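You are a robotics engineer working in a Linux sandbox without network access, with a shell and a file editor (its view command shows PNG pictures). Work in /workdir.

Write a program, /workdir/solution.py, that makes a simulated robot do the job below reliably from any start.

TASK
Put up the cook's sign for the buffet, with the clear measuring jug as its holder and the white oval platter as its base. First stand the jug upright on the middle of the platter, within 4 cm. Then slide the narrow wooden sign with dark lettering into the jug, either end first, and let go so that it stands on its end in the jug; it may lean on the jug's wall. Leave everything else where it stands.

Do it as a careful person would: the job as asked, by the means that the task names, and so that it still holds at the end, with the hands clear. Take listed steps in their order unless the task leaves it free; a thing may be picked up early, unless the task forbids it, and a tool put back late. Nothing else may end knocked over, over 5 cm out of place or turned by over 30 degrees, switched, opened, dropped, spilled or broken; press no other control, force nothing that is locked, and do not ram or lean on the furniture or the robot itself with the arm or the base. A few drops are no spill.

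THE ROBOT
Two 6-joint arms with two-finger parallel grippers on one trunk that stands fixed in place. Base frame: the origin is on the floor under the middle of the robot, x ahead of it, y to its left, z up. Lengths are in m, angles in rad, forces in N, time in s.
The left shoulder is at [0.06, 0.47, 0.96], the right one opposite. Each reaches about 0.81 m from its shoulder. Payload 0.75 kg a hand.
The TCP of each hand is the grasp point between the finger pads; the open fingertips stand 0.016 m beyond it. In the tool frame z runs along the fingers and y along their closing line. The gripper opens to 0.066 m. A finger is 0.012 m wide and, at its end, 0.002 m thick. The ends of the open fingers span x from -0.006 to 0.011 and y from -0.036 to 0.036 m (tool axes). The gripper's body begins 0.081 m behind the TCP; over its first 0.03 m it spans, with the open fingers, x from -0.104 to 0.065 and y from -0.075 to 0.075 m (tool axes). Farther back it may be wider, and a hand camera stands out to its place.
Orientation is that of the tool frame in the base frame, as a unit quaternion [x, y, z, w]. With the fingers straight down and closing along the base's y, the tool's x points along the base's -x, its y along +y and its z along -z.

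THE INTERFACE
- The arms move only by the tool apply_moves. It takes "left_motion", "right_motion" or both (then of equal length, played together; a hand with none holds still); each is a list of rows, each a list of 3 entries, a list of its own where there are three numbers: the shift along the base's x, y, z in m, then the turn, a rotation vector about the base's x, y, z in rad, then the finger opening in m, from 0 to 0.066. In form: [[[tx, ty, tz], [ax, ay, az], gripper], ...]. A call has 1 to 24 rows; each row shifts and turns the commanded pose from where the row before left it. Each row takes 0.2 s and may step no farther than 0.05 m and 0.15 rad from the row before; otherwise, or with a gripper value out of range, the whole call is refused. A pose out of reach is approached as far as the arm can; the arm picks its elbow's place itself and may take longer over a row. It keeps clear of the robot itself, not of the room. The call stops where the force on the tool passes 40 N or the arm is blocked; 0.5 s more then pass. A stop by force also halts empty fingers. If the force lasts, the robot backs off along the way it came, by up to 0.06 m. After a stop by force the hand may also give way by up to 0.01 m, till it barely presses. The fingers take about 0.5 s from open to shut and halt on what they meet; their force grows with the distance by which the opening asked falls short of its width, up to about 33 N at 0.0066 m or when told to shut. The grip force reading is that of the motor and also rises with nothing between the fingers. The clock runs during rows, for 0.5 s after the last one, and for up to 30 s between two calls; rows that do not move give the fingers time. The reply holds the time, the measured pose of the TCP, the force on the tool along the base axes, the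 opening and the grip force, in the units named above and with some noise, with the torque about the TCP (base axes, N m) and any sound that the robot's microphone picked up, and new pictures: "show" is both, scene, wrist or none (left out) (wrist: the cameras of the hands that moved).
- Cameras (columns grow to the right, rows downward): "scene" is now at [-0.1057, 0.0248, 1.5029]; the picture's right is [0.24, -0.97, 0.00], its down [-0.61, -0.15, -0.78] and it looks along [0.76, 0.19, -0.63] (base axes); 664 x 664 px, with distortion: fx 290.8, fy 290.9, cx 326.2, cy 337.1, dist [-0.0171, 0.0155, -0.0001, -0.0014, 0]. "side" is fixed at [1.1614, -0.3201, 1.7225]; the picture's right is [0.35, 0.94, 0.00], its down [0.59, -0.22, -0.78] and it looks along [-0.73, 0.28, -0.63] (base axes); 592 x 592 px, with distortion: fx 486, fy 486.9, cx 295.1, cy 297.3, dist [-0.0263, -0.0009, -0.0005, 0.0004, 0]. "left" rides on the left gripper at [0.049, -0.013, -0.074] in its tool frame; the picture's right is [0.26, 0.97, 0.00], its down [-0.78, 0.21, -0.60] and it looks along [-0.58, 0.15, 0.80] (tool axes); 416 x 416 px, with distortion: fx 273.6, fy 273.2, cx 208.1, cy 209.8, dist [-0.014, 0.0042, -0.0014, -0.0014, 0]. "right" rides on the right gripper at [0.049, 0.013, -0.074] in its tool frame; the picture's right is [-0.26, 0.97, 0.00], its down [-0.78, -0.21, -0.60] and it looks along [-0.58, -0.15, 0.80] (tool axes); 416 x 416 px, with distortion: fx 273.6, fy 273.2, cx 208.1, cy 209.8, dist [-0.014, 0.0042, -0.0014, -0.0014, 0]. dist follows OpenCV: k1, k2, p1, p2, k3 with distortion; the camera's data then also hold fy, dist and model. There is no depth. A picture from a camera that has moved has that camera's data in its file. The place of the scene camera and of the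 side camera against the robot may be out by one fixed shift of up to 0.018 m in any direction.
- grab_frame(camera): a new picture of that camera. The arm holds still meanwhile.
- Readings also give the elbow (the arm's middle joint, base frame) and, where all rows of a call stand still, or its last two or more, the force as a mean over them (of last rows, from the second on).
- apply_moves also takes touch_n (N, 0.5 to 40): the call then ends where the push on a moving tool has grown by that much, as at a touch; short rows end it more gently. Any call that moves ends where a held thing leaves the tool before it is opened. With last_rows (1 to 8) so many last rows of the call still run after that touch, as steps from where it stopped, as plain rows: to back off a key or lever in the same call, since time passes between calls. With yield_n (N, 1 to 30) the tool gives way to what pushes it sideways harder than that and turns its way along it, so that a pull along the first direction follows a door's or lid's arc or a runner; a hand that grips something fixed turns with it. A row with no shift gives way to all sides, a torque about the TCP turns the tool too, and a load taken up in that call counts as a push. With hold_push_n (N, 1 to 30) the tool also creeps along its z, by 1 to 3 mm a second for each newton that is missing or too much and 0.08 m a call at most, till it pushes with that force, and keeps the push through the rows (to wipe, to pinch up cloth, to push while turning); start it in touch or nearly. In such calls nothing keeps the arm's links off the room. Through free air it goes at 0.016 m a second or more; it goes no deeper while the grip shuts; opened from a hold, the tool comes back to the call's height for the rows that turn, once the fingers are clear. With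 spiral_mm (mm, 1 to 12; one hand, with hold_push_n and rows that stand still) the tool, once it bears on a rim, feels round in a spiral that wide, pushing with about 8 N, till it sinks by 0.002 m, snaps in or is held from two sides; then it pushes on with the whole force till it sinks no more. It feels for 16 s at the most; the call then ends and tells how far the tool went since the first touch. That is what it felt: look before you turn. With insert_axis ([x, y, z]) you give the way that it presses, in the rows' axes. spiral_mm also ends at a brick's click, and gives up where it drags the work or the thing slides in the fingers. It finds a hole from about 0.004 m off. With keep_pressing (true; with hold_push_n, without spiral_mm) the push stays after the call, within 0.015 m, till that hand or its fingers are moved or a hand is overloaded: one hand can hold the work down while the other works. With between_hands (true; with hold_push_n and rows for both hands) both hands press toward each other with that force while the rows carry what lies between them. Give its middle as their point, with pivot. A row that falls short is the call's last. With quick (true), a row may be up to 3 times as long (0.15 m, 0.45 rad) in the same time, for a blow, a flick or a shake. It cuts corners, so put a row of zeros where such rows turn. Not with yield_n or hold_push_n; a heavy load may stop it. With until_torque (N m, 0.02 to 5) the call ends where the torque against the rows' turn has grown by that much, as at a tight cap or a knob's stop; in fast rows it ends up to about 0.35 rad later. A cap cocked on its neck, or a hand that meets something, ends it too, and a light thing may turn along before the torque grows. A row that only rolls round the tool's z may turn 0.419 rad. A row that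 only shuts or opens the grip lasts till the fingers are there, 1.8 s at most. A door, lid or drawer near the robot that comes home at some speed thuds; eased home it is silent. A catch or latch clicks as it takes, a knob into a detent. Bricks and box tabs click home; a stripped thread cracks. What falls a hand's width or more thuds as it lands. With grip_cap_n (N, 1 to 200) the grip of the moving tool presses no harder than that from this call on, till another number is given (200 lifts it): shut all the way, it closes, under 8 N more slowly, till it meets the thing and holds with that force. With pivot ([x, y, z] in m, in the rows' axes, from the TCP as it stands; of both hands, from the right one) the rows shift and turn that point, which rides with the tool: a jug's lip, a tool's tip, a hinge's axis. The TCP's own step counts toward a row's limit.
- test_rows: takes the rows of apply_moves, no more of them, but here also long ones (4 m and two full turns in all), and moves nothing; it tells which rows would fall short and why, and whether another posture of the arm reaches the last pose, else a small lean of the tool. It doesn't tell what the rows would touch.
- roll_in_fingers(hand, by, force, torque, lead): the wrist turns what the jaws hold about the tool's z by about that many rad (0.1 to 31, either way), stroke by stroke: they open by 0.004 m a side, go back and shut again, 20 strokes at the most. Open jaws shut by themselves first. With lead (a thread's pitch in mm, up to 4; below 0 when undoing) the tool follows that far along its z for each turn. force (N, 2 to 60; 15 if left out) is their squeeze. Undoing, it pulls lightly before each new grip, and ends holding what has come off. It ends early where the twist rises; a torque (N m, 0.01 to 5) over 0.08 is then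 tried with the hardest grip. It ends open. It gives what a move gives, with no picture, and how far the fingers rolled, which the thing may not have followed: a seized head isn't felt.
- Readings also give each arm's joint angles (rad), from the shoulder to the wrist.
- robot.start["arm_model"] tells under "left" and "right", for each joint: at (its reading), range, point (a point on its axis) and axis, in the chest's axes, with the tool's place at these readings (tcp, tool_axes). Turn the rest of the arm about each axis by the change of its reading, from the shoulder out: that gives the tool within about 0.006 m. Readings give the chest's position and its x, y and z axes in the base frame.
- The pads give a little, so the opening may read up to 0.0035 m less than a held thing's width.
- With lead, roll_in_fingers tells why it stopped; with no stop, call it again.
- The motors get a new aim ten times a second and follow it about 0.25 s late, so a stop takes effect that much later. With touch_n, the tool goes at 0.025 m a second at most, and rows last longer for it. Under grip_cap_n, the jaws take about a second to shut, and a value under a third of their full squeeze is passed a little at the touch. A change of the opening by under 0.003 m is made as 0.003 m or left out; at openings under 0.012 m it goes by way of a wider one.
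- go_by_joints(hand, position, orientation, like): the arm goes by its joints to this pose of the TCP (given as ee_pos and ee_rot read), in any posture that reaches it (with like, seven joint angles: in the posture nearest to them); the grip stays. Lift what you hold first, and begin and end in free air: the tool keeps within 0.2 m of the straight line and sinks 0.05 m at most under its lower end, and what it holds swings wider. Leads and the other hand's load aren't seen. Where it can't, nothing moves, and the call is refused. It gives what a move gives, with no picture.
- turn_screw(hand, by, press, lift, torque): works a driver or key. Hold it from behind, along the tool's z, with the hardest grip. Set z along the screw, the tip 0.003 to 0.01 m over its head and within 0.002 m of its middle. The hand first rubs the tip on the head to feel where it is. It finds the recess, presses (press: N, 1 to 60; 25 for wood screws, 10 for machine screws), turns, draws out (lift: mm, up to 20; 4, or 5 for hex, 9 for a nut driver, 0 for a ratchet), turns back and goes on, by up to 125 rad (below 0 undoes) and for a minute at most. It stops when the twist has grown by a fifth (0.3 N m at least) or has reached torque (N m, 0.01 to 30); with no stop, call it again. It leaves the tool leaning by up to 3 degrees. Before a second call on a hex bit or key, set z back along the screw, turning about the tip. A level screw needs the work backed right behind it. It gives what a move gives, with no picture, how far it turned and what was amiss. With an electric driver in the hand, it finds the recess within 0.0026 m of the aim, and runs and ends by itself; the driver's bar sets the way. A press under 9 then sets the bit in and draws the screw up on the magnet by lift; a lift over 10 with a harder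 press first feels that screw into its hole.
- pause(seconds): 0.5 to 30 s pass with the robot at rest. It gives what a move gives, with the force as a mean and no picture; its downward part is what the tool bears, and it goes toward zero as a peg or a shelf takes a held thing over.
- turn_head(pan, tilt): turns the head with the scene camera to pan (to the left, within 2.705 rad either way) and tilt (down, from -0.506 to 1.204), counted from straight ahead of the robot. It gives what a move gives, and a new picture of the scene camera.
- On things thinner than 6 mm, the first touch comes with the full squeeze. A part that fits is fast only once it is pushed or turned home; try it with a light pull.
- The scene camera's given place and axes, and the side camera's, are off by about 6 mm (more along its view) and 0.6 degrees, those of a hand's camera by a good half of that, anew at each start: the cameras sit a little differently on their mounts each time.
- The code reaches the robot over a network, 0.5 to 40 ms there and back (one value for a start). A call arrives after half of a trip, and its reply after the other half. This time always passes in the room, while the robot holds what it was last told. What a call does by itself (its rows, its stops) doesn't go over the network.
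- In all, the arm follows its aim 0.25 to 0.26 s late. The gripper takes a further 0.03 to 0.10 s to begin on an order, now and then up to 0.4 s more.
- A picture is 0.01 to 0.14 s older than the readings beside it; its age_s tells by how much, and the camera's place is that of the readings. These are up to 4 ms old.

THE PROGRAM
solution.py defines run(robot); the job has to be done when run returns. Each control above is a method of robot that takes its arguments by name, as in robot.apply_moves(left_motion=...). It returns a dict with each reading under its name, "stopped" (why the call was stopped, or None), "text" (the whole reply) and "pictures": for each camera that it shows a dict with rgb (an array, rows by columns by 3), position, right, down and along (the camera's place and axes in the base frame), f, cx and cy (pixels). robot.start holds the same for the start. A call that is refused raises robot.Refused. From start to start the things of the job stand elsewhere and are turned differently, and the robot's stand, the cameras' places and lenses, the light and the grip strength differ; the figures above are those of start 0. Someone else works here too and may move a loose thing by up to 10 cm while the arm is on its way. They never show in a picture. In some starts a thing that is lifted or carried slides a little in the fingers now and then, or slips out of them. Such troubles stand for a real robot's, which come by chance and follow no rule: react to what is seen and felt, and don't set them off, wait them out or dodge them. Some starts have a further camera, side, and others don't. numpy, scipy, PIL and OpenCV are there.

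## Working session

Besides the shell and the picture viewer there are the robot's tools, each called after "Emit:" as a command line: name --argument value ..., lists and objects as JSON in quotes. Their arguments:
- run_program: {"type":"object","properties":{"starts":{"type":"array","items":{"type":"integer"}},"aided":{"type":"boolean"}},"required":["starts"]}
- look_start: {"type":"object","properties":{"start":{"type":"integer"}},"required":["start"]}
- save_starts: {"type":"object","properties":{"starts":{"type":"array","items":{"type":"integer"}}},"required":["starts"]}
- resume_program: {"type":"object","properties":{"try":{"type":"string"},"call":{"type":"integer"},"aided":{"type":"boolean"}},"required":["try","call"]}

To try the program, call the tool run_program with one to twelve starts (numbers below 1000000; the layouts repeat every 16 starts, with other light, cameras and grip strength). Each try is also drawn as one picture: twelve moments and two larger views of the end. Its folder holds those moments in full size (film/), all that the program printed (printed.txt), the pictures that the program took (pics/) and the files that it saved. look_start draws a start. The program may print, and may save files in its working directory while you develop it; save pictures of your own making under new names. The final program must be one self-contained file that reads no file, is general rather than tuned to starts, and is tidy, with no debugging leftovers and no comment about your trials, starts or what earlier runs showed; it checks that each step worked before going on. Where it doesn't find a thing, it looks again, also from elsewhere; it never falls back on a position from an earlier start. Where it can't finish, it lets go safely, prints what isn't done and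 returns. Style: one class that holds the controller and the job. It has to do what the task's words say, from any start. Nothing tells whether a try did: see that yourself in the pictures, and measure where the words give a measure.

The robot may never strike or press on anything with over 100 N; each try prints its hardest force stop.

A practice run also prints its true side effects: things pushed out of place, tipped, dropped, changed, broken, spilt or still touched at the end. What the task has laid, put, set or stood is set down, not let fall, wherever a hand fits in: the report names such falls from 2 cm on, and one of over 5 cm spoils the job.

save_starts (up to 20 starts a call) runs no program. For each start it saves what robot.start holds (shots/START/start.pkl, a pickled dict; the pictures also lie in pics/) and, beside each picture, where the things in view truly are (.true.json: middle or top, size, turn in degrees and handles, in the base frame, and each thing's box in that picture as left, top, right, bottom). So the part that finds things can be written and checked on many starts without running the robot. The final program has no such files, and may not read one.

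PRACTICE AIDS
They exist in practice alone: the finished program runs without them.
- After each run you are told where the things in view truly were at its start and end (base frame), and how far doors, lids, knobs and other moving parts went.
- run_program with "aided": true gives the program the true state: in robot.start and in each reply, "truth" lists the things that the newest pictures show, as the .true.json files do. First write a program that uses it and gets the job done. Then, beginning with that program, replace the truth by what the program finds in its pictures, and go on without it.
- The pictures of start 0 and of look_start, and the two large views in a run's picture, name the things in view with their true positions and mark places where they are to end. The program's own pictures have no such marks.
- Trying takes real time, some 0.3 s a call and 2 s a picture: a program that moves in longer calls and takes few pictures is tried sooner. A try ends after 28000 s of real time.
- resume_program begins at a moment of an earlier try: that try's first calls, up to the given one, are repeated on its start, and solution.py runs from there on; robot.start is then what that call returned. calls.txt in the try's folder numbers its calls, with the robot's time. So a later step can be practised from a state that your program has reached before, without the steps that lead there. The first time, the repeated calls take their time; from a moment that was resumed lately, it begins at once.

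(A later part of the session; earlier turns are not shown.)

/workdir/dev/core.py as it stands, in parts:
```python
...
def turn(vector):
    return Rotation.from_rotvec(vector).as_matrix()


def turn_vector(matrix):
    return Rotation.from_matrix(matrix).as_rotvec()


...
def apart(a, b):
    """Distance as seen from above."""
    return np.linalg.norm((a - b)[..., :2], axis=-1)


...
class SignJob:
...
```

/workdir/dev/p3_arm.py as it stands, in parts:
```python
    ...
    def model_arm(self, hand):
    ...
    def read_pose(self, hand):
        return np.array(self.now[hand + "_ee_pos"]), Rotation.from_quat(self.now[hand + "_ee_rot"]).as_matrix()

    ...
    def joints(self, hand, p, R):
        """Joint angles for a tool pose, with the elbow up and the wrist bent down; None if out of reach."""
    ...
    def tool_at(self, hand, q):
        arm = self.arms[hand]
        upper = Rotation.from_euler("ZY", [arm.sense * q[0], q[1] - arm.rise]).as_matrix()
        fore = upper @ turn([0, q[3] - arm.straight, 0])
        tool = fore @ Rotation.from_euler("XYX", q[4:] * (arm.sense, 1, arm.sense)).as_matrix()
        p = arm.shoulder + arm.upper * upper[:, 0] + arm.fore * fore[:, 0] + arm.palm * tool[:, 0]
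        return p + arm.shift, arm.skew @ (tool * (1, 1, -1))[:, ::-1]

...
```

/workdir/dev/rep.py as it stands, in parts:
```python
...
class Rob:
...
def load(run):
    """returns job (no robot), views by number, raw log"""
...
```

```bash
cd /workdir/dev; cat > t11.py <<'E'
import sys; sys.path.insert(0,'/workdir/dev')
from rep import *
run=sys.argv[1]; lo,hi=int(sys.argv[2]),int(sys.argv[3])
log=pickle.load(open(f'/workdir/runs/{run}/log.pkl','rb'))
job=SignJob.__new__(SignJob); job.robot=Rob(); job.robot.start=log[0][2]; job.now=log[0][2]
job.arms={h:job.model_arm(h) for h in ('left','right')}
print('straight',job.arms['left'].straight)
cmd={h:job.read_pose(h) for h in job.arms}; n=0
for name,kw,r in log[1:]:
    if name in('view','find_jug','note'): continue
    n+=1
    if name=='go_by_joints':
        h=kw['hand']; cmd[h]=(np.array(kw['position']),Rotation.from_quat(kw['orientation']).as_matrix()); d=np.zeros(3)
    elif name=='apply_moves':
        h='left' if 'left_motion' in kw else 'right'; p,R=cmd[h]; d=np.zeros(3)
        for s,a,g in kw[h+'_motion']: p=p+s; R=turn(a)@R; d+=s
        cmd[h]=(p,R)
    else: continue
    before=job.read_pose(h)[0]; qb=np.array(job.now[h+'_joint angles']); job.now=r; after=job.read_pose(h)[0]; q=np.array(r[h+'_joint angles'])
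    qc=job.joints(h,*cmd[h]); qm=job.joints(h,*job.read_pose(h))
    if lo<=n<=hi and qc is not None:
        print(n,name[:5],'cmd',(d*1e3).round(1),'moved',((after-before)*1e3).round(1),'lag',((cmd[h][0]-after)*1e3).round(1),'dq',np.delete((q-qb)*1e3,2).round(),'qlag',np.delete((qc-qm)*1e3,2).round(),r[h+'_opening'],'push' if 'hold_push_n' in kw else '')
E
python3 t11.py 008_start1 40 98; grep -A12 'PLATTER \[52' ../runs/008_start1/printed.txt | cut -c1-150
```

```text
straight 0.1958817425245885
40 go_by cmd [0. 0. 0.] moved [-21.9 -18.4 -10.3] lag [-0.4  0.6  5.5] dq [ 152.   51.  -30. -243.   64.  419.] qlag [  3.   0. -17.  -6.   9.   6.] 0.0659 
42 go_by cmd [0. 0. 0.] moved [ 27.3  33.3 -78.3] lag [-2.7  4.7 20.4] dq [-183.  -47.  278.  255. -145. -168.] qlag [ -3. -43.   3.   5.  -9.  -2.] 0.0659 
43 apply cmd [16.  -2.1  0.4] moved [14.2 -1.   3.5] lag [-0.9  3.7 17.4] dq [-28.  -4.   5.  16. -61. -22.] qlag [ -6. -33.  -1.   7. -10.  -6.] 0.0659 
45 apply cmd [ 36.9 -14.  -27.4] moved [ 32.5  -9.1 -18.2] lag [ 3.5 -1.2  8.2] dq [-41.  75. -33.   5. -75. -11.] qlag [ -3.   1. -23.  -0.   1.  -1.] 0.0659 
46 apply cmd [ 4.4 -4.9 -9.2] moved [ 5.7 -5.9 -8.4] lag [ 2.2 -0.2  7.4] dq [  0.  39. -35.   0.  11.   4.] qlag [  0.   1. -22.  -8.  10.   4.] 0.0659 
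47 apply cmd [  6.2  -1.7 -47.7] moved [  6.7  -2.2 -41.5] lag [1.7 0.3 1.1] dq [  -5.   22.  105.  -12. -121.    8.] qlag [ -1.  -4.   5.  -5. -12.   5.] 0.0659 
48 apply cmd [-0.5  0.5 -6.2] moved [ 0.   0.6 -7.9] lag [1.2 0.2 2.8] dq [  0.   0.  26.  -4. -22.   6.] qlag [ -3.  -7.   5.   2. -12.  -3.] 0.0659 
49 apply cmd [0. 0. 0.] moved [ 0.7  0.6 -1.5] lag [ 0.5 -0.4  4.3] dq [-2.  2.  2.  2. -2. -4.] qlag [-0. -7.  1.  1. -7.  1.] 0.0039 
50 apply cmd [-1.2 -0.7 53.2] moved [-1.   0.1 47.6] lag [ 0.3 -1.2  9.9] dq [   0.    7. -171.   11.  169.  -16.] qlag [ -0. -10. -11.   3.  -4.  -4.] 0.0038 
51 apply cmd [157.4 292.5   5.6] moved [156.1 290.6   5.6] lag [1.6 0.7 9.9] dq [-600.   37.  -91.  -54.  124.  154.] qlag [ -1.  -5. -20.  -4.   3.  11.] 0.0038 
54 apply cmd [-6.  -8.  21.7] moved [-4.9 -7.4 22. ] lag [0.4 0.1 9.5] dq [  -5.   47. -164.   61.  154.  -44.] qlag [ -2.  -4. -22.   5.   6.  -1.] 0.0036 
55 apply cmd [14.1  3.3 -0.3] moved [13.8  2.6 -0.2] lag [0.8 0.8 9.4] dq [ -14.   77. -128.    8.   54.  -17.] qlag [ -4.  -2. -25.   6.   6.   1.] 0.0032 
58 apply cmd [  0.3   0.7 -29.1] moved [  5.5  -0.6 -51.1] lag [-4.4  2.1 31.4] dq [  -2.    1.  163.    0. -122.    2.] qlag [ -3. -56.  -1.   3.  -7.   8.] 0.0029 
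59 apply cmd [-5.2  1.3 22. ] moved [-4.6  1.9 21.7] lag [-5.   1.4 31.6] dq [  0. -43.   7.  -3.  -6.  12.] qlag [ -2. -52.  -8.   3.  -5.   3.] 0.0029 
60 apply cmd [0. 0. 0.] moved [ -1.7   0.1 -22. ] lag [-3.3  1.3 53.6] dq [  0. -28. 120.   2. -97.   3.] qlag [  -1.  -23. -131.    2.   94.   -1.] 0.0029 push
61 apply cmd [0. 0. 0.] moved [-0.3  0.5  3.7] lag [-3.   0.8 49.9] dq [ 0. -9.  5. -4. -4.  9.] qlag [  -2.  -14. -135.    6.   99.   -9.] 0.0399 
62 apply cmd [-39.2 -20.7  78.6] moved [-33.6 -20.9  82.6] lag [-8.5  1.  45.9] dq [  58.  -23. -249.  -10.  278.   25.] qlag [   4.   46. -241.   -5.  154.   -8.] 0.0399 
63 apply cmd [0. 0. 0.] moved [-1.6 -1.1 -0.2] lag [-6.9  2.1 46.1] dq [ 7. -1.  1. -7.  7.  0.] qlag [  -1.   45. -237.    2.  145.   -9.] 0.0659 
65 go_by cmd [0. 0. 0.] moved [-19.  -23.9  47.5] lag [-8.6  1.2 20.7] dq [  52. -205.  213.    7. -246. -367.] qlag [  4. -41.   1.  -2.  -7.  -8.] 0.0659 
67 go_by cmd [0. 0. 0.] moved [  8.  -14.8  -6.6] lag [-0.1  0.6  6.8] dq [ 152.   69.  -35. -353.   27.  478.] qlag [  2.  -3. -13.  -9.   2.   3.] 0.0659 
69 apply cmd [0. 0. 0.] moved [0.2 0.  0.4] lag [-0.3  0.6  6.4] dq [ 2.  0. -1. -5.  0.  2.] qlag [  2.  -3. -12.  -7.   2.  -0.] 0.0659 
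70 go_by cmd [0. 0. 0.] moved [-203.2  141.1 -132.2] lag [-2.8 -1.7  7.5] dq [-845. -542. 1092. 1112.   69.  635.] qlag [ -5. -27.   4.  13.   5.   0.] 0.0659 
72 apply cmd [ 15.2 -17.1 -53.4] moved [ 10.9 -16.4 -48.2] lag [ 1.6 -2.3  2.3] dq [  68.   -8.  180.   66. -281.  -49.] qlag [  7.  -7.   2.  10. -11.  -1.] 0.0659 
73 apply cmd [ 4.3 -0.7 -5.2] moved [ 2.9 -3.2 -4.9] lag [3.  0.2 2. ] dq [ 16.  15.   2.   4. -21.   2.] qlag [-1.  4. -8.  6. -1. -4.] 0.0659 
75 apply cmd [  9.9 -16.5 -13.8] moved [ 11.3 -14.4 -12.2] lag [ 1.6 -1.9  0.3] dq [ 71.  39.   3.  10. -81.  32.] qlag [ 6.  3. -2.  5. -5. 13.] 0.0659 
76 apply cmd [-1.4 -2.1 -1.6] moved [-0.8 -2.5 -1.7] lag [ 1.  -1.5  0.4] dq [ 7.  3.  6.  5. -5. 17.] qlag [ 6.  2. -3.  1. -2. 10.] 0.0659 
77 apply cmd [  3.2 -10.3 -36.4] moved [  3.8  -9.7 -35.8] lag [ 0.5 -2.2 -0.2] dq [  40.   72.   62.   56. -120.  -77.] qlag [ 7.  2. -1.  3. -4. -0.] 0.0659 
78 apply cmd [0. 0. 0.] moved [-0.4 -1.3 -0.4] lag [ 0.9 -0.9  0.2] dq [4. 0. 0. 2. 0. 2.] qlag [ 3.  1. -1.  3. -3. -4.] 0.019 
79 apply cmd [ -0.2   0.7 119.8] moved [  1.2   0.7 105.9] lag [-0.5 -0.9 14.1] dq [  -4. -121. -267. -140.  310.  302.] qlag [  2. -27. -19.  -1.   8.  10.] 0.019 
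80 apply cmd [124.2 -36.8 179.1] moved [124.5 -36.8 183.8] lag [-0.7 -0.9  9.5] dq [  529.    93.  -546. -1068.  -356. -1007.] qlag [  6.  -7.  -9. -13. -10.  -1.] 0.019 
81 apply cmd [  4.  -13.1  25.8] moved [  3.9 -12.6  24.6] lag [-0.6 -1.4 10.7] dq [ 49.   9. -38. -94. -33. -80.] qlag [  5.  -3. -17.  -8.  -7.  -9.] 0.019 
84 apply cmd [ 91.7 -36.5 -21.9] moved [ 92.  -38.3 -19.4] lag [-0.9  0.4  8.2] dq [ -52.  354. -402.  194.   58. -180.] qlag [-1. -6. -9.  3. -6. -3.] 0.019 
87 apply cmd [-1.4  2.4 -0.8] moved [  6.3  -0.9 -16.3] lag [-8.6  3.7 23.7] dq [ -4.   5.  46.  -7. -49.  16.] qlag [  2. -37.  -2. -13.  -9.  12.] 0.019 
88 apply cmd [-7.7  3.3 15.5] moved [-3.8  3.9 10.6] lag [-12.5   3.1  28.7] dq [  0. -19.   3. -16.  -2.  17.] qlag [  5. -47.  -2. -10.  -7.   6.] 0.019 
89 apply cmd [-3.9 -0.6  4.9] moved [-4.  -0.8  6.9] lag [-12.4   3.3  26.7] dq [  4. -12.  -2.  -2.   2.  -2.] qlag [  5. -46.   0.  -8.  -8.   7.] 0.019 
90 apply cmd [  9.2  -0.1 -85.7] moved [  4.1  -1.1 -83.1] lag [-7.3  4.3 24. ] dq [  -9.  -19.  276.  -30. -197.   79.] qlag [ -3. -43.   3.  -3. -10.  -1.] 0.019 
91 apply cmd [ 5.1  1.  -2.6] moved [1.1 2.9 2. ] lag [-3.3  2.4 19.4] dq [ -9.   0.  -3.   7.   0. -11.] qlag [ -2. -25. -10.  -2.  -5.  -3.] 0.019 
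92 apply cmd [ 4.  -1.9 -4.6] moved [ 1.  -0.3  6.1] lag [-0.3  0.8  8.7] dq [  0.   0. -14.   0.   1.  -1.] qlag [ -1.  -7. -10.  -1.  -1.  -3.] 0.019 
93 apply cmd [  3.   -1.6 -10.7] moved [ 2.8 -0.8 -9.9] lag [-0.1  0.   7.8] dq [ 2. 17. -2.  0.  6.  0.] qlag [ 1. -6. -9. -4. -2.  0.] 0.019 
94 apply cmd [  9.3  -1.1 -58.2] moved [  8.1  -2.  -53.5] lag [1.1 1.  3.1] dq [-12.  49.  80.   9. -77.   7.] qlag [ -2.  -3.   1.  -8. -10.  10.] 0.019 
95 apply cmd [0. 0. 0.] moved [ -0.6   0.6 -24.4] lag [ 1.7  0.4 27.5] dq [  0.   5.  73. -40. -75.  48.] qlag [ -1.  -9. -73.  34.  64. -41.] 0.019 push
96 apply cmd [0. 0. 0.] moved [ 0.3  0.1 -1. ] lag [ 1.4  0.3 28.5] dq [0. 2. 0. 3. 0. 0.] qlag [ -1. -11. -73.  34.  64. -44.] 0.0441 
97 apply cmd [-55.6   1.7  42.5] moved [-48.1   1.1  27.5] lag [-6.1  0.9 43.5] dq [  42. -152.  100.  -12.   87.   20.] qlag [  6. -39. -77.  21.  76. -32.] 0.0441 
98 apply cmd [0. 0. 0.] moved [-1.   0.4  0.3] lag [-5.1  0.5 43.2] dq [ 0. -3.  2.  0.  2.  0.] qlag [  6. -35. -81.  21.  76. -32.] 0.0659 
PLATTER [52, 53] at=[0.624 0.324 0.916] yaw=90 score=0.63 err=[4. 4.]
  . 54 apply left t=67.3 p=[0.5819,0.357,1.1062] F=[-21.5,4.8,-12.1] o=0.0036 q=[0.24,0.43,0.0,0.86,-0.07,1.51,-2.48]  
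  . 55 apply left t=68.0 p=[0.5957,0.3596,1.106] F=[-22.9,5.6,-14.5] o=0.0032 q=[0.23,0.5,0.0,0.73,-0.06,1.56,-2.49]  
VIEW 57 left ok=False shift=[ 14.   15.8 -25. ] skew=[ 6.7 -4.6  3. ] q=[ 0.23  0.5   0.    0.73 -0.06  1.56 -2.49]
PLATTER [56, 57] at=[0.624 0.324 0.916] yaw=90 score=0.64 err=[4. 4.]
  . 58 apply left t=69.7 p=[0.6012,0.359,1.0549] F=[28.7,-7.3,7.5] o=0.0029 q=[0.22,0.5,0.0,0.89,-0.06,1.44,-2.49]  
  . 59 apply left t=70.7 p=[0.5966,0.3609,1.0766] F=[25.4,-7.1,6.0] o=0.0029 q=[0.22,0.46,0.0,0.9,-0.07,1.44,-2.48]  
TRUE before set_down 59  jug [0.635, 0.318, 1.032] yaw=34.0 tilt=3 z=[0.955, 1.109] sign [0.389, 0.325, 0.932] yaw=110.0 tilt=0 z=[0.91, 0.955]
  . 60 apply left t=72.8 p=[0.5949,0.361,1.0546] F=[26.5,-6.0,6.9] o=0.0029 q=[0.22,0.43,0.0,1.02,-0.07,1.34,-2.48] {'hold_push_n': 3,'insert_axis': [
TRUE before fingers 60  jug [0.633, 0.317, 1.009] yaw=33.0 tilt=3 z=[0.932, 1.087] sign [0.389, 0.325, 0.932] yaw=110.0 tilt=0 z=[0.91, 0.955]
  . 61 apply left t=74.4 p=[0.5946,0.3615,1.0583] F=[24.3,-4.7,7.3] o=0.0399 q=[0.22,0.42,0.0,1.03,-0.07,1.34,-2.47]  
TRUE fingers 0.040->0.0399 61  jug [0.637, 0.316, 0.989] yaw=35.0 tilt=0 z=[0.916, 1.061] sign [0.389, 0.325, 0.932] yaw=110.0 tilt=0 z=[0.91, 0.955]
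  . 62 apply left t=76.5 p=[0.561,0.3406,1.1409] F=[23.9,-5.7,10.9] o=0.0399 q=[0.28,0.4,0.0,0.78,-0.08,1.61,-2.44]  
```

```bash
cd /workdir/dev; cat > t12.py <<'E'
import sys; sys.path.insert(0,'/workdir/dev')
from rep import *
import matplotlib; matplotlib.use('Agg'); import matplotlib.pyplot as plt
E
python3 t12.py 2>&1 | tail -1; cat > t12.py <<'E'
import sys; sys.path.insert(0,'/workdir/dev')
from rep import *
for run in ['007_start0','008_start1','008_start3','008_start9','008_start10']:
    log=pickle.load(open(f'/workdir/runs/{run}/log.pkl','rb'))
    job=SignJob.__new__(SignJob); job.robot=Rob(); job.robot.start=log[0][2]; job.now=log[0][2]
    job.arms={h:job.model_arm(h) for h in ('left','right')}
    cmd={h:job.read_pose(h) for h in job.arms}; ok={h:False for h in cmd}; data=[]
    for name,kw,r in log[1:]:
        if name=='go_by_joints':
            h=kw['hand']; prev=job.joints(h,*job.read_pose(h)); cmd[h]=(np.array(kw['position']),Rotation.from_quat(kw['orientation']).as_matrix()); ok[h]=True
        elif name=='apply_moves':
            h='left' if 'left_motion' in kw else 'right'; p,R=cmd[h]; hist=[(p,R)]
            for s,a,g in kw[h+'_motion']: p=p+s; R=turn(a)@R; hist.append((p,R))
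            cmd[h]=(p,R); prev=job.joints(h,*hist[max(0,len(hist)-5)])
            if r['stopped'] or 'hold_push_n' in kw: ok[h]=False
        else: continue
        qb=np.array(job.now[h+'_joint angles']); job.now=r; q=np.array(r[h+'_joint angles'])
        qc=job.joints(h,*cmd[h]); qm=job.joints(h,*job.read_pose(h))
        if ok[h] and qc is not None and prev is not None and qm is not None:
            a=job.arms[h]; p=job.read_pose(h)[0]
            data.append(np.r_[qc-qm,qc-prev,q-qb,apart(p,a.shoulder),h=='left',name=='go_by_joints'])
    d=np.array(data); print(run,len(d))
    for left in (1,0):
      s=''
      for j in (0,1,3,4,5,6):
        for sg in (1,-1):
            m=(sg*d[:,7+j]>0.02)&(sg*d[:,14+j]>0.02)&(d[:,22]==left)
            s+=(f' q{j}{"+-"[sg<0]} '+'/'.join(f'{v:.0f}' for v in np.percentile(d[m,j]*1e3,[10,50,90]))) if m.sum()>1 else ''
      print('  L' if left else '  R',s)
    m=(d[:,8]<-0.02)&(d[:,15]<-0.02)&(d[:,22]==1); print('   up:',sorted((round(x,2),round(y*1e3)) for x,y in d[m][:,[21,1]])[::max(1,m.sum()//14)])
E
python3 t12.py | sed 's/np.float64//g'
```

```text
ModuleNotFoundError: No module named 'matplotlib'
007_start0 50
  L  q0+ 3/4/6 q0- -5/-4/-2 q1+ -6/-1/-1 q1- -43/-39/-30 q3+ -8/1/3 q3- -19/-15/-12 q4+ 2/7/8 q4- -10/-6/-1 q5+ 4/5/8 q5- -7/-5/-2 q6+ 2/6/8 q6- -7/-5/-4
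  R  q0+ 1/3/4 q0- -5/-4/-2 q1+ -8/-3/-1 q1- -54/-40/-26 q3+ -2/2/5 q3- -23/-13/-10 q4+ 2/4/6 q4- -14/-7/-2 q5+ 0/4/6 q5- -11/-8/-1 q6+ 3/5/9 q6- -9/-6/-3
   up: [((0.25), -25), ((0.43), -35), ((0.52), -38), ((0.55), -41), ((0.56), -45), ((0.58), -40)]
008_start1 64
  L  q0+ 3/4/7 q0- -6/-3/-1 q1+ -6/-2/2 q1- -44/-34/-23 q3+ -1/3/6 q3- -22/-15/-9 q4+ 0/5/10 q4- -10/-7/-2 q5+ -4/4/8 q5- -11/-7/-3 q6+ -1/6/11 q6- -9/-6/-1
  R  q0+ 1/4/4 q0- -4/-2/-2 q1+ -7/-1/0 q1- -40/-38/-28 q3+ 3/6/6 q3- -21/-17/-9 q4+ 0/4/9 q4- -14/-4/-0 q5+ 1/4/8 q5- -12/-6/-3 q6+ 3/9/11 q6- -8/-6/-4
   up: [((0.16), -15), ((0.25), -24), ((0.29), -27), ((0.32), -27), ((0.37), -31), ((0.39), -39), ((0.45), -36), ((0.49), -43), ((0.5), -41), ((0.55), -52)]
008_start3 329
  L  q0+ 2/4/5 q0- -5/-4/-1 q1+ -6/-2/2 q1- -45/-34/-24 q3+ -1/2/7 q3- -20/-15/-9 q4+ -2/4/12 q4- -13/-4/0 q5+ -2/3/8 q5- -12/-8/-2 q6+ 2/6/10 q6- -10/-6/-2
  R  q0+ 2/4/5 q0- -5/-3/-1 q1+ -5/-2/0 q1- -45/-34/-24 q3+ -3/3/7 q3- -20/-16/-11 q4+ -1/4/11 q4- -13/-5/-2 q5+ -1/3/8 q5- -13/-7/-2 q6+ 1/5/10 q6- -9/-5/-1
   up: [((0.25), -27), ((0.25), -25), ((0.25), -25), ((0.25), -24), ((0.25), -22), ((0.36), -37), ((0.37), -39), ((0.37), -33), ((0.41), -31), ((0.42), -33), ((0.43), -41), ((0.43), -38), ((0.47), -37), ((0.48), -40), ((0.55), -45), ((0.56), -46), ((0.56), -44)]
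008_start9 69
  L  q0+ 1/3/6 q0- -5/-3/-0 q1+ -4/-2/3 q1- -37/-30/-21 q3+ -3/3/8 q3- -23/-18/-15 q4+ 1/6/10 q4- -14/-6/1 q5+ 0/3/8 q5- -12/-7/-4 q6+ -1/4/9 q6- -7/-6/-2
  R  q0+ 2/4/5 q0- -6/-4/-3 q1+ -2/-0/2 q1- -36/-31/-26 q3+ 1/5/6 q3- -23/-18/-12 q4+ 2/3/7 q4- -11/-5/1 q5+ 2/5/10 q5- -12/-7/-6 q6+ 1/5/8 q6- -8/-5/-1
   up: [((0.16), -13), ((0.25), -24), ((0.28), -23), ((0.3), -27), ((0.33), -22), ((0.35), -33), ((0.41), -35), ((0.44), -37), ((0.5), -34), ((0.58), -44)]
008_start10 110
  L  q0+ 2/3/4 q0- -5/-3/-1 q1+ -9/-4/0 q1- -57/-44/-34 q3+ -2/4/10 q3- -26/-18/-12 q4+ 2/8/14 q4- -10/-2/2 q5+ -1/4/7 q5- -15/-9/-1 q6+ -1/4/7 q6- -10/-6/-1
  R  q0+ 3/4/5 q0- -3/-1/-1 q1+ -1/1/4 q1- -35/-32/-26 q3+ -0/2/3 q3- -21/-16/-13 q4+ -1/3/5 q4- -7/-4/-2 q5+ 0/4/7 q5- -10/-7/-3 q6+ 1/7/10 q6- -7/-3/-1
   up: [((0.25), -23), ((0.43), -33), ((0.49), -34), ((0.52), -35), ((0.54), -42), ((0.55), -43), ((0.56), -47), ((0.56), -44), ((0.56), -37), ((0.64), -58), ((0.64), -57), ((0.64), -57), ((0.64), -56), ((0.64), -54), ((0.64), -53)]
```

```bash
cd /workdir/dev; cat > t13.py <<'E'
import sys; sys.path.insert(0,'/workdir/dev')
from rep import *
for run in ['007_start0','008_start1','008_start3','008_start9','008_start10']:
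    log=pickle.load(open(f'/workdir/runs/{run}/log.pkl','rb'))
    job=SignJob.__new__(SignJob); job.robot=Rob(); job.robot.start=log[0][2]; job.now=log[0][2]
    job.arms={h:job.model_arm(h) for h in ('left','right')}
    vs=[(kw,r) for name,kw,r in log if name=='view'][5:]
    for h in ('left','right'):
        D=[r for kw,r in vs if kw['hand']==h and r['ok']][:22]
        if len(D)<6: continue
        arm=job.arms[h]; pic=log[0][2]['pictures'][h]; p0,R0=job.read_pose(h)
        mount=R0.T@np.column_stack([pic['right'],pic['down'],pic['along']])
        def res(x,mode):
            out=[]
            for r in D:
                q=job.joints(h,*r['read']); dq=np.insert(x[:6],2,0)
                if mode>=1:
                    p_,R_=r['read']; dq[1]+=x[18]*apart(p_,arm.shoulder); dq[3]+=x[19]*apart(p_,arm.shoulder); dq[5]+=x[20]*np.hypot(*R_[:2,2])
                p,R=job.tool_at(h,q+dq)
                cp=p+R@(arm.camera+x[6:9]); cR=R@turn(x[9:12])@mount
                cp=cp+x[12:15]+np.cross(x[15:18],cp-[.5,0,.91]); cR=turn(x[15:18])@cR
                out.append(np.r_[(cp-r['p'])/0.001,turn_vector(cR@r['R'].T)/0.003])
            return np.array(out)
        prior=np.r_[[.04]*6,[.003]*3,[.006]*3,[.005]*3,[.003]*3,[.03]*3]
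        for mode in (0,1):
            x=least_squares(lambda x:np.r_[res(x,mode).ravel(),x/prior],np.zeros(21),loss='soft_l1',x_scale=.01).x
            e=res(x,mode); print(run,h,len(D),mode,'dq',np.degrees(x[:6]).round(1),'cam',(x[6:9]*1e3).round(1),'map',(x[12:15]*1e3).round(1),'med|res| mm',np.median(abs(e[:,:3]),0).round(1),'deg',np.degrees(np.median(abs(e[:,3:]),0)*.003).round(2),'max',abs(e[:,:3]).max().round(1),np.degrees(abs(e[:,3:]).max()*.003).round(1))
E
python3 t13.py
```

```text
007_start0 right 10 0 dq [-0.6 -1.   0.6  1.4  1.6  0.7] cam [-0.3  1.4  1.3] map [ 3.1 -0.2 -7.6] med|res| mm [0.1 0.1 0.3] deg [0.04 0.05 0.02] max 0.7 0.1
007_start0 right 10 1 dq [-0.6 -0.7  0.6  1.4  1.2  0.7] cam [-0.4  1.3  1.2] map [ 3.2 -0.2 -7.5] med|res| mm [0.1 0.1 0.2] deg [0.04 0.05 0.02] max 0.7 0.1
008_start1 left 12 0 dq [ 1.  -0.1  0.4 -4.5  2.  -0.3] cam [-0.9 -0.8  1.2] map [ 2.1 -5.5 -0.4] med|res| mm [0.6 0.5 0.5] deg [0.11 0.05 0.08] max 22.3 6.0
008_start1 left 12 1 dq [ 1.  -0.1  0.3 -4.5  2.1 -0.3] cam [-0.8 -0.8  1.1] map [ 2.2 -5.6 -0.4] med|res| mm [0.6 0.6 0.5] deg [0.1  0.06 0.07] max 22.2 6.0
008_start1 right 6 0 dq [-0.1 -0.  -0.1  0.3  1.8  0.6] cam [ 2.3  1.8 -1.4] map [2.7 0.6 2.8] med|res| mm [0.1 0.2 0.1] deg [0.01 0.03 0.05] max 0.6 0.1
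008_start1 right 6 1 dq [-0.1 -0.2 -0.1  0.3  1.6  0.6] cam [ 2.2  1.7 -1.4] map [2.8 0.6 2.9] med|res| mm [0.1 0.3 0.2] deg [0.01 0.04 0.04] max 0.5 0.1
008_start3 left 22 0 dq [-0.6  0.8 -1.1 -0.  -1.3 -4.3] cam [-3.3  0.3 11.1] map [-8.3  3.7  5.7] med|res| mm [0.6 0.5 0.3] deg [0.06 0.05 0.04] max 3.0 0.6
008_start3 left 22 1 dq [-0.6  0.2 -0.5 -0.  -1.6 -4.3] cam [-2.9  0.4 10.9] map [-8.   3.9  5.6] med|res| mm [0.6 0.5 0.3] deg [0.05 0.05 0.03] max 3.0 0.6
008_start3 right 22 0 dq [ 1.5  0.3 -0.3 -3.3 -0.7  2.5] cam [-2.  -0.5  3.7] map [7.  1.8 3. ] med|res| mm [0.8 0.4 0.3] deg [0.04 0.09 0.05] max 2.9 0.6
008_start3 right 22 1 dq [ 1.5 -0.2  0.3 -3.3 -0.7  2.4] cam [-1.9 -0.5  3.7] map [6.6 2.  3. ] med|res| mm [0.6 0.4 0.3] deg [0.04 0.09 0.04] max 3.0 0.6
008_start9 left 10 0 dq [-1.9 -0.  -0.7  6.6  1.6  2.3] cam [3.4 3.8 0.4] map [-7.7 -5.6  0.3] med|res| mm [0.2 0.1 0.3] deg [0.03 0.06 0.03] max 1.8 0.3
008_start9 left 10 1 dq [-1.8 -0.4 -0.5  6.6  1.5  2.3] cam [3.4 4.1 0.5] map [-7.4 -5.5  0.6] med|res| mm [0.2 0.1 0.2] deg [0.03 0.05 0.04] max 1.6 0.3
008_start9 right 8 0 dq [-0.1 -0.   0.2 -1.1 -0.6  4.9] cam [-5.7 -0.6  0.5] map [-16.5  -7.9  -1.6] med|res| mm [0.3 0.3 0.3] deg [0.06 0.02 0.03] max 0.6 0.1
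008_start9 right 8 1 dq [-0.2 -0.1  0.1 -1.1 -0.4  4.8] cam [-5.7 -0.5  0.3] map [-16.7  -7.4  -1.8] med|res| mm [0.3 0.2 0.3] deg [0.05 0.03 0.03] max 0.6 0.1
008_start10 left 22 0 dq [ 0.1 -0.4  0.3 -0.5 -2.1 -1.2] cam [4.  3.5 3.3] map [-8.7 -2.1 -3.9] med|res| mm [0.4 0.3 0.4] deg [0.07 0.06 0.04] max 1.3 0.2
008_start10 left 22 1 dq [ 0.1 -0.8  0.1 -0.5 -1.9 -1.2] cam [4.3 3.5 3. ] map [-8.6 -2.1 -4.3] med|res| mm [0.5 0.3 0.3] deg [0.08 0.05 0.04] max 1.2 0.2
008_start10 right 6 0 dq [-0.6  0.3 -0.   1.4  1.7 -2.2] cam [-4.4  0.4 -0. ] map [ 3.6 -0.6  2.5] med|res| mm [0.4 0.5 0.3] deg [0.05 0.08 0.02] max 1.5 0.3
008_start10 right 6 1 dq [-0.6  0.3 -0.   1.4  1.7 -2.2] cam [-4.4  0.4 -0. ] map [ 3.5 -0.7  2.5] med|res| mm [0.4 0.5 0.3] deg [0.05 0.08 0.02] max 1.5 0.3
```

```bash
cd /workdir/dev; cat > moved.py <<'E'
import sys,pickle,numpy as np
np.set_printoptions(precision=3, suppress=True, linewidth=200)
for run in sys.argv[1:]:
    log=pickle.load(open(f'{run}/log.pkl','rb')); last={}; n=0; prev=log[0][2]
    for name,kw,r in log:
        if name in('view','find_jug','note'): continue
        n+=name!='start'
        for o in r.get('truth') or []:
            if o['name'] not in('measuring jug','wooden sign','serving platter'): continue
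            c=np.array(o['centre']); b=last.get(o['name']); last[o['name']]=(c,n,o['yaw'])
            now=r if 'time' in r else prev
            if b and np.linalg.norm(c-b[0])>0.012 and min(now['left_opening'],now['right_opening'],prev['left_opening'],prev['right_opening'])>0.045:
                h='right' if (kw.get('hand')=='right' or 'right_motion' in kw) else 'left'
                print(run.split('/')[-1],o['name'][-7:],'calls',b[1],n,name,h,b[0],'->',c,f'{np.linalg.norm(c-b[0]):.3f}','yaw',b[2],o['yaw'],'t',now['time'],'tcp dist',np.linalg.norm(prev[h+'_ee_pos']-b[0]).round(3),np.linalg.norm(now[h+'_ee_pos']-b[0]).round(3))
        if 'time' in r: prev=r
E
python3 moved.py ../runs/00[78]_start*; grep '^  \.' ../runs/008_start9/printed.txt | head -8 | cut -c1-120
```

```text
007_start0 ing jug calls 6 7 go_by_joints left [ 0.527 -0.018  0.982] -> [ 0.621 -0.042  0.982] 0.097 yaw -97.0 -95.0 t 11.2 tcp dist 0.194 0.16
008_start3 ing jug calls 77 78 apply_moves left [0.329 0.613 0.066] -> [0.308 0.702 0.048] 0.093 yaw 108.0 104.0 t 100.1 tcp dist 1.256 1.272
008_start9 ing jug calls 10 11 go_by_joints left [ 0.423 -0.077  0.982] -> [ 0.435 -0.027  0.982] 0.051 yaw 123.0 122.0 t 13.3 tcp dist 0.184 0.156
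008_start9 ing jug calls 11 12 go_by_joints left [ 0.435 -0.027  0.982] -> [0.445 0.017 0.982] 0.045 yaw 122.0 121.0 t 15.2 tcp dist 0.151 0.15
  . 2 go_by left t=3.6 p=[0.4284,0.2831,1.1499] F=[-13.3,8.2,-11.0] o=0.0659 q=[0.56,-0.02,0.0,1.35,-0.18,1.46,-1.39]  
  . 3 go_by left t=5.4 p=[0.3638,-0.0149,1.1479] F=[-7.3,18.1,-9.0] o=0.0659 q=[1.12,0.28,0.0,1.1,-0.36,1.01,-2.78]  
  . 5 go_by left t=7.1 p=[0.3431,-0.0567,1.1519] F=[-6.1,25.8,-12.7] o=0.0659 q=[1.31,0.49,0.0,0.86,-0.81,1.21,-2.29]  
  . 7 go_by left t=9.0 p=[0.2938,-0.0905,1.1152] F=[-1.0,31.4,-7.2] o=0.0659 q=[1.5,0.75,0.0,0.76,-1.35,1.44,-1.76]  
  . 9 go_by left t=10.9 p=[0.3373,-0.0427,1.1414] F=[4.7,-22.2,7.5] o=0.0659 q=[1.27,0.28,0.0,1.25,-0.81,0.88,-2.31]  
  . 11 go_by left t=13.3 p=[0.368,-0.0225,1.1178] F=[-9.2,19.1,-10.1] o=0.0659 q=[1.12,0.3,0.0,1.19,-0.42,0.92,-0.72]  
  . 12 go_by left t=15.2 p=[0.3911,-0.0103,1.1241] F=[-9.3,13.4,-6.5] o=0.0659 q=[0.97,0.32,0.0,1.11,-0.03,0.96,0.87]  
  . 13 go_by left t=17.0 p=[0.412,-0.0004,1.1555] F=[-5.0,3.8,-0.4] o=0.0659 q=[0.82,0.33,0.0,1.03,0.37,1.0,2.46]  
```

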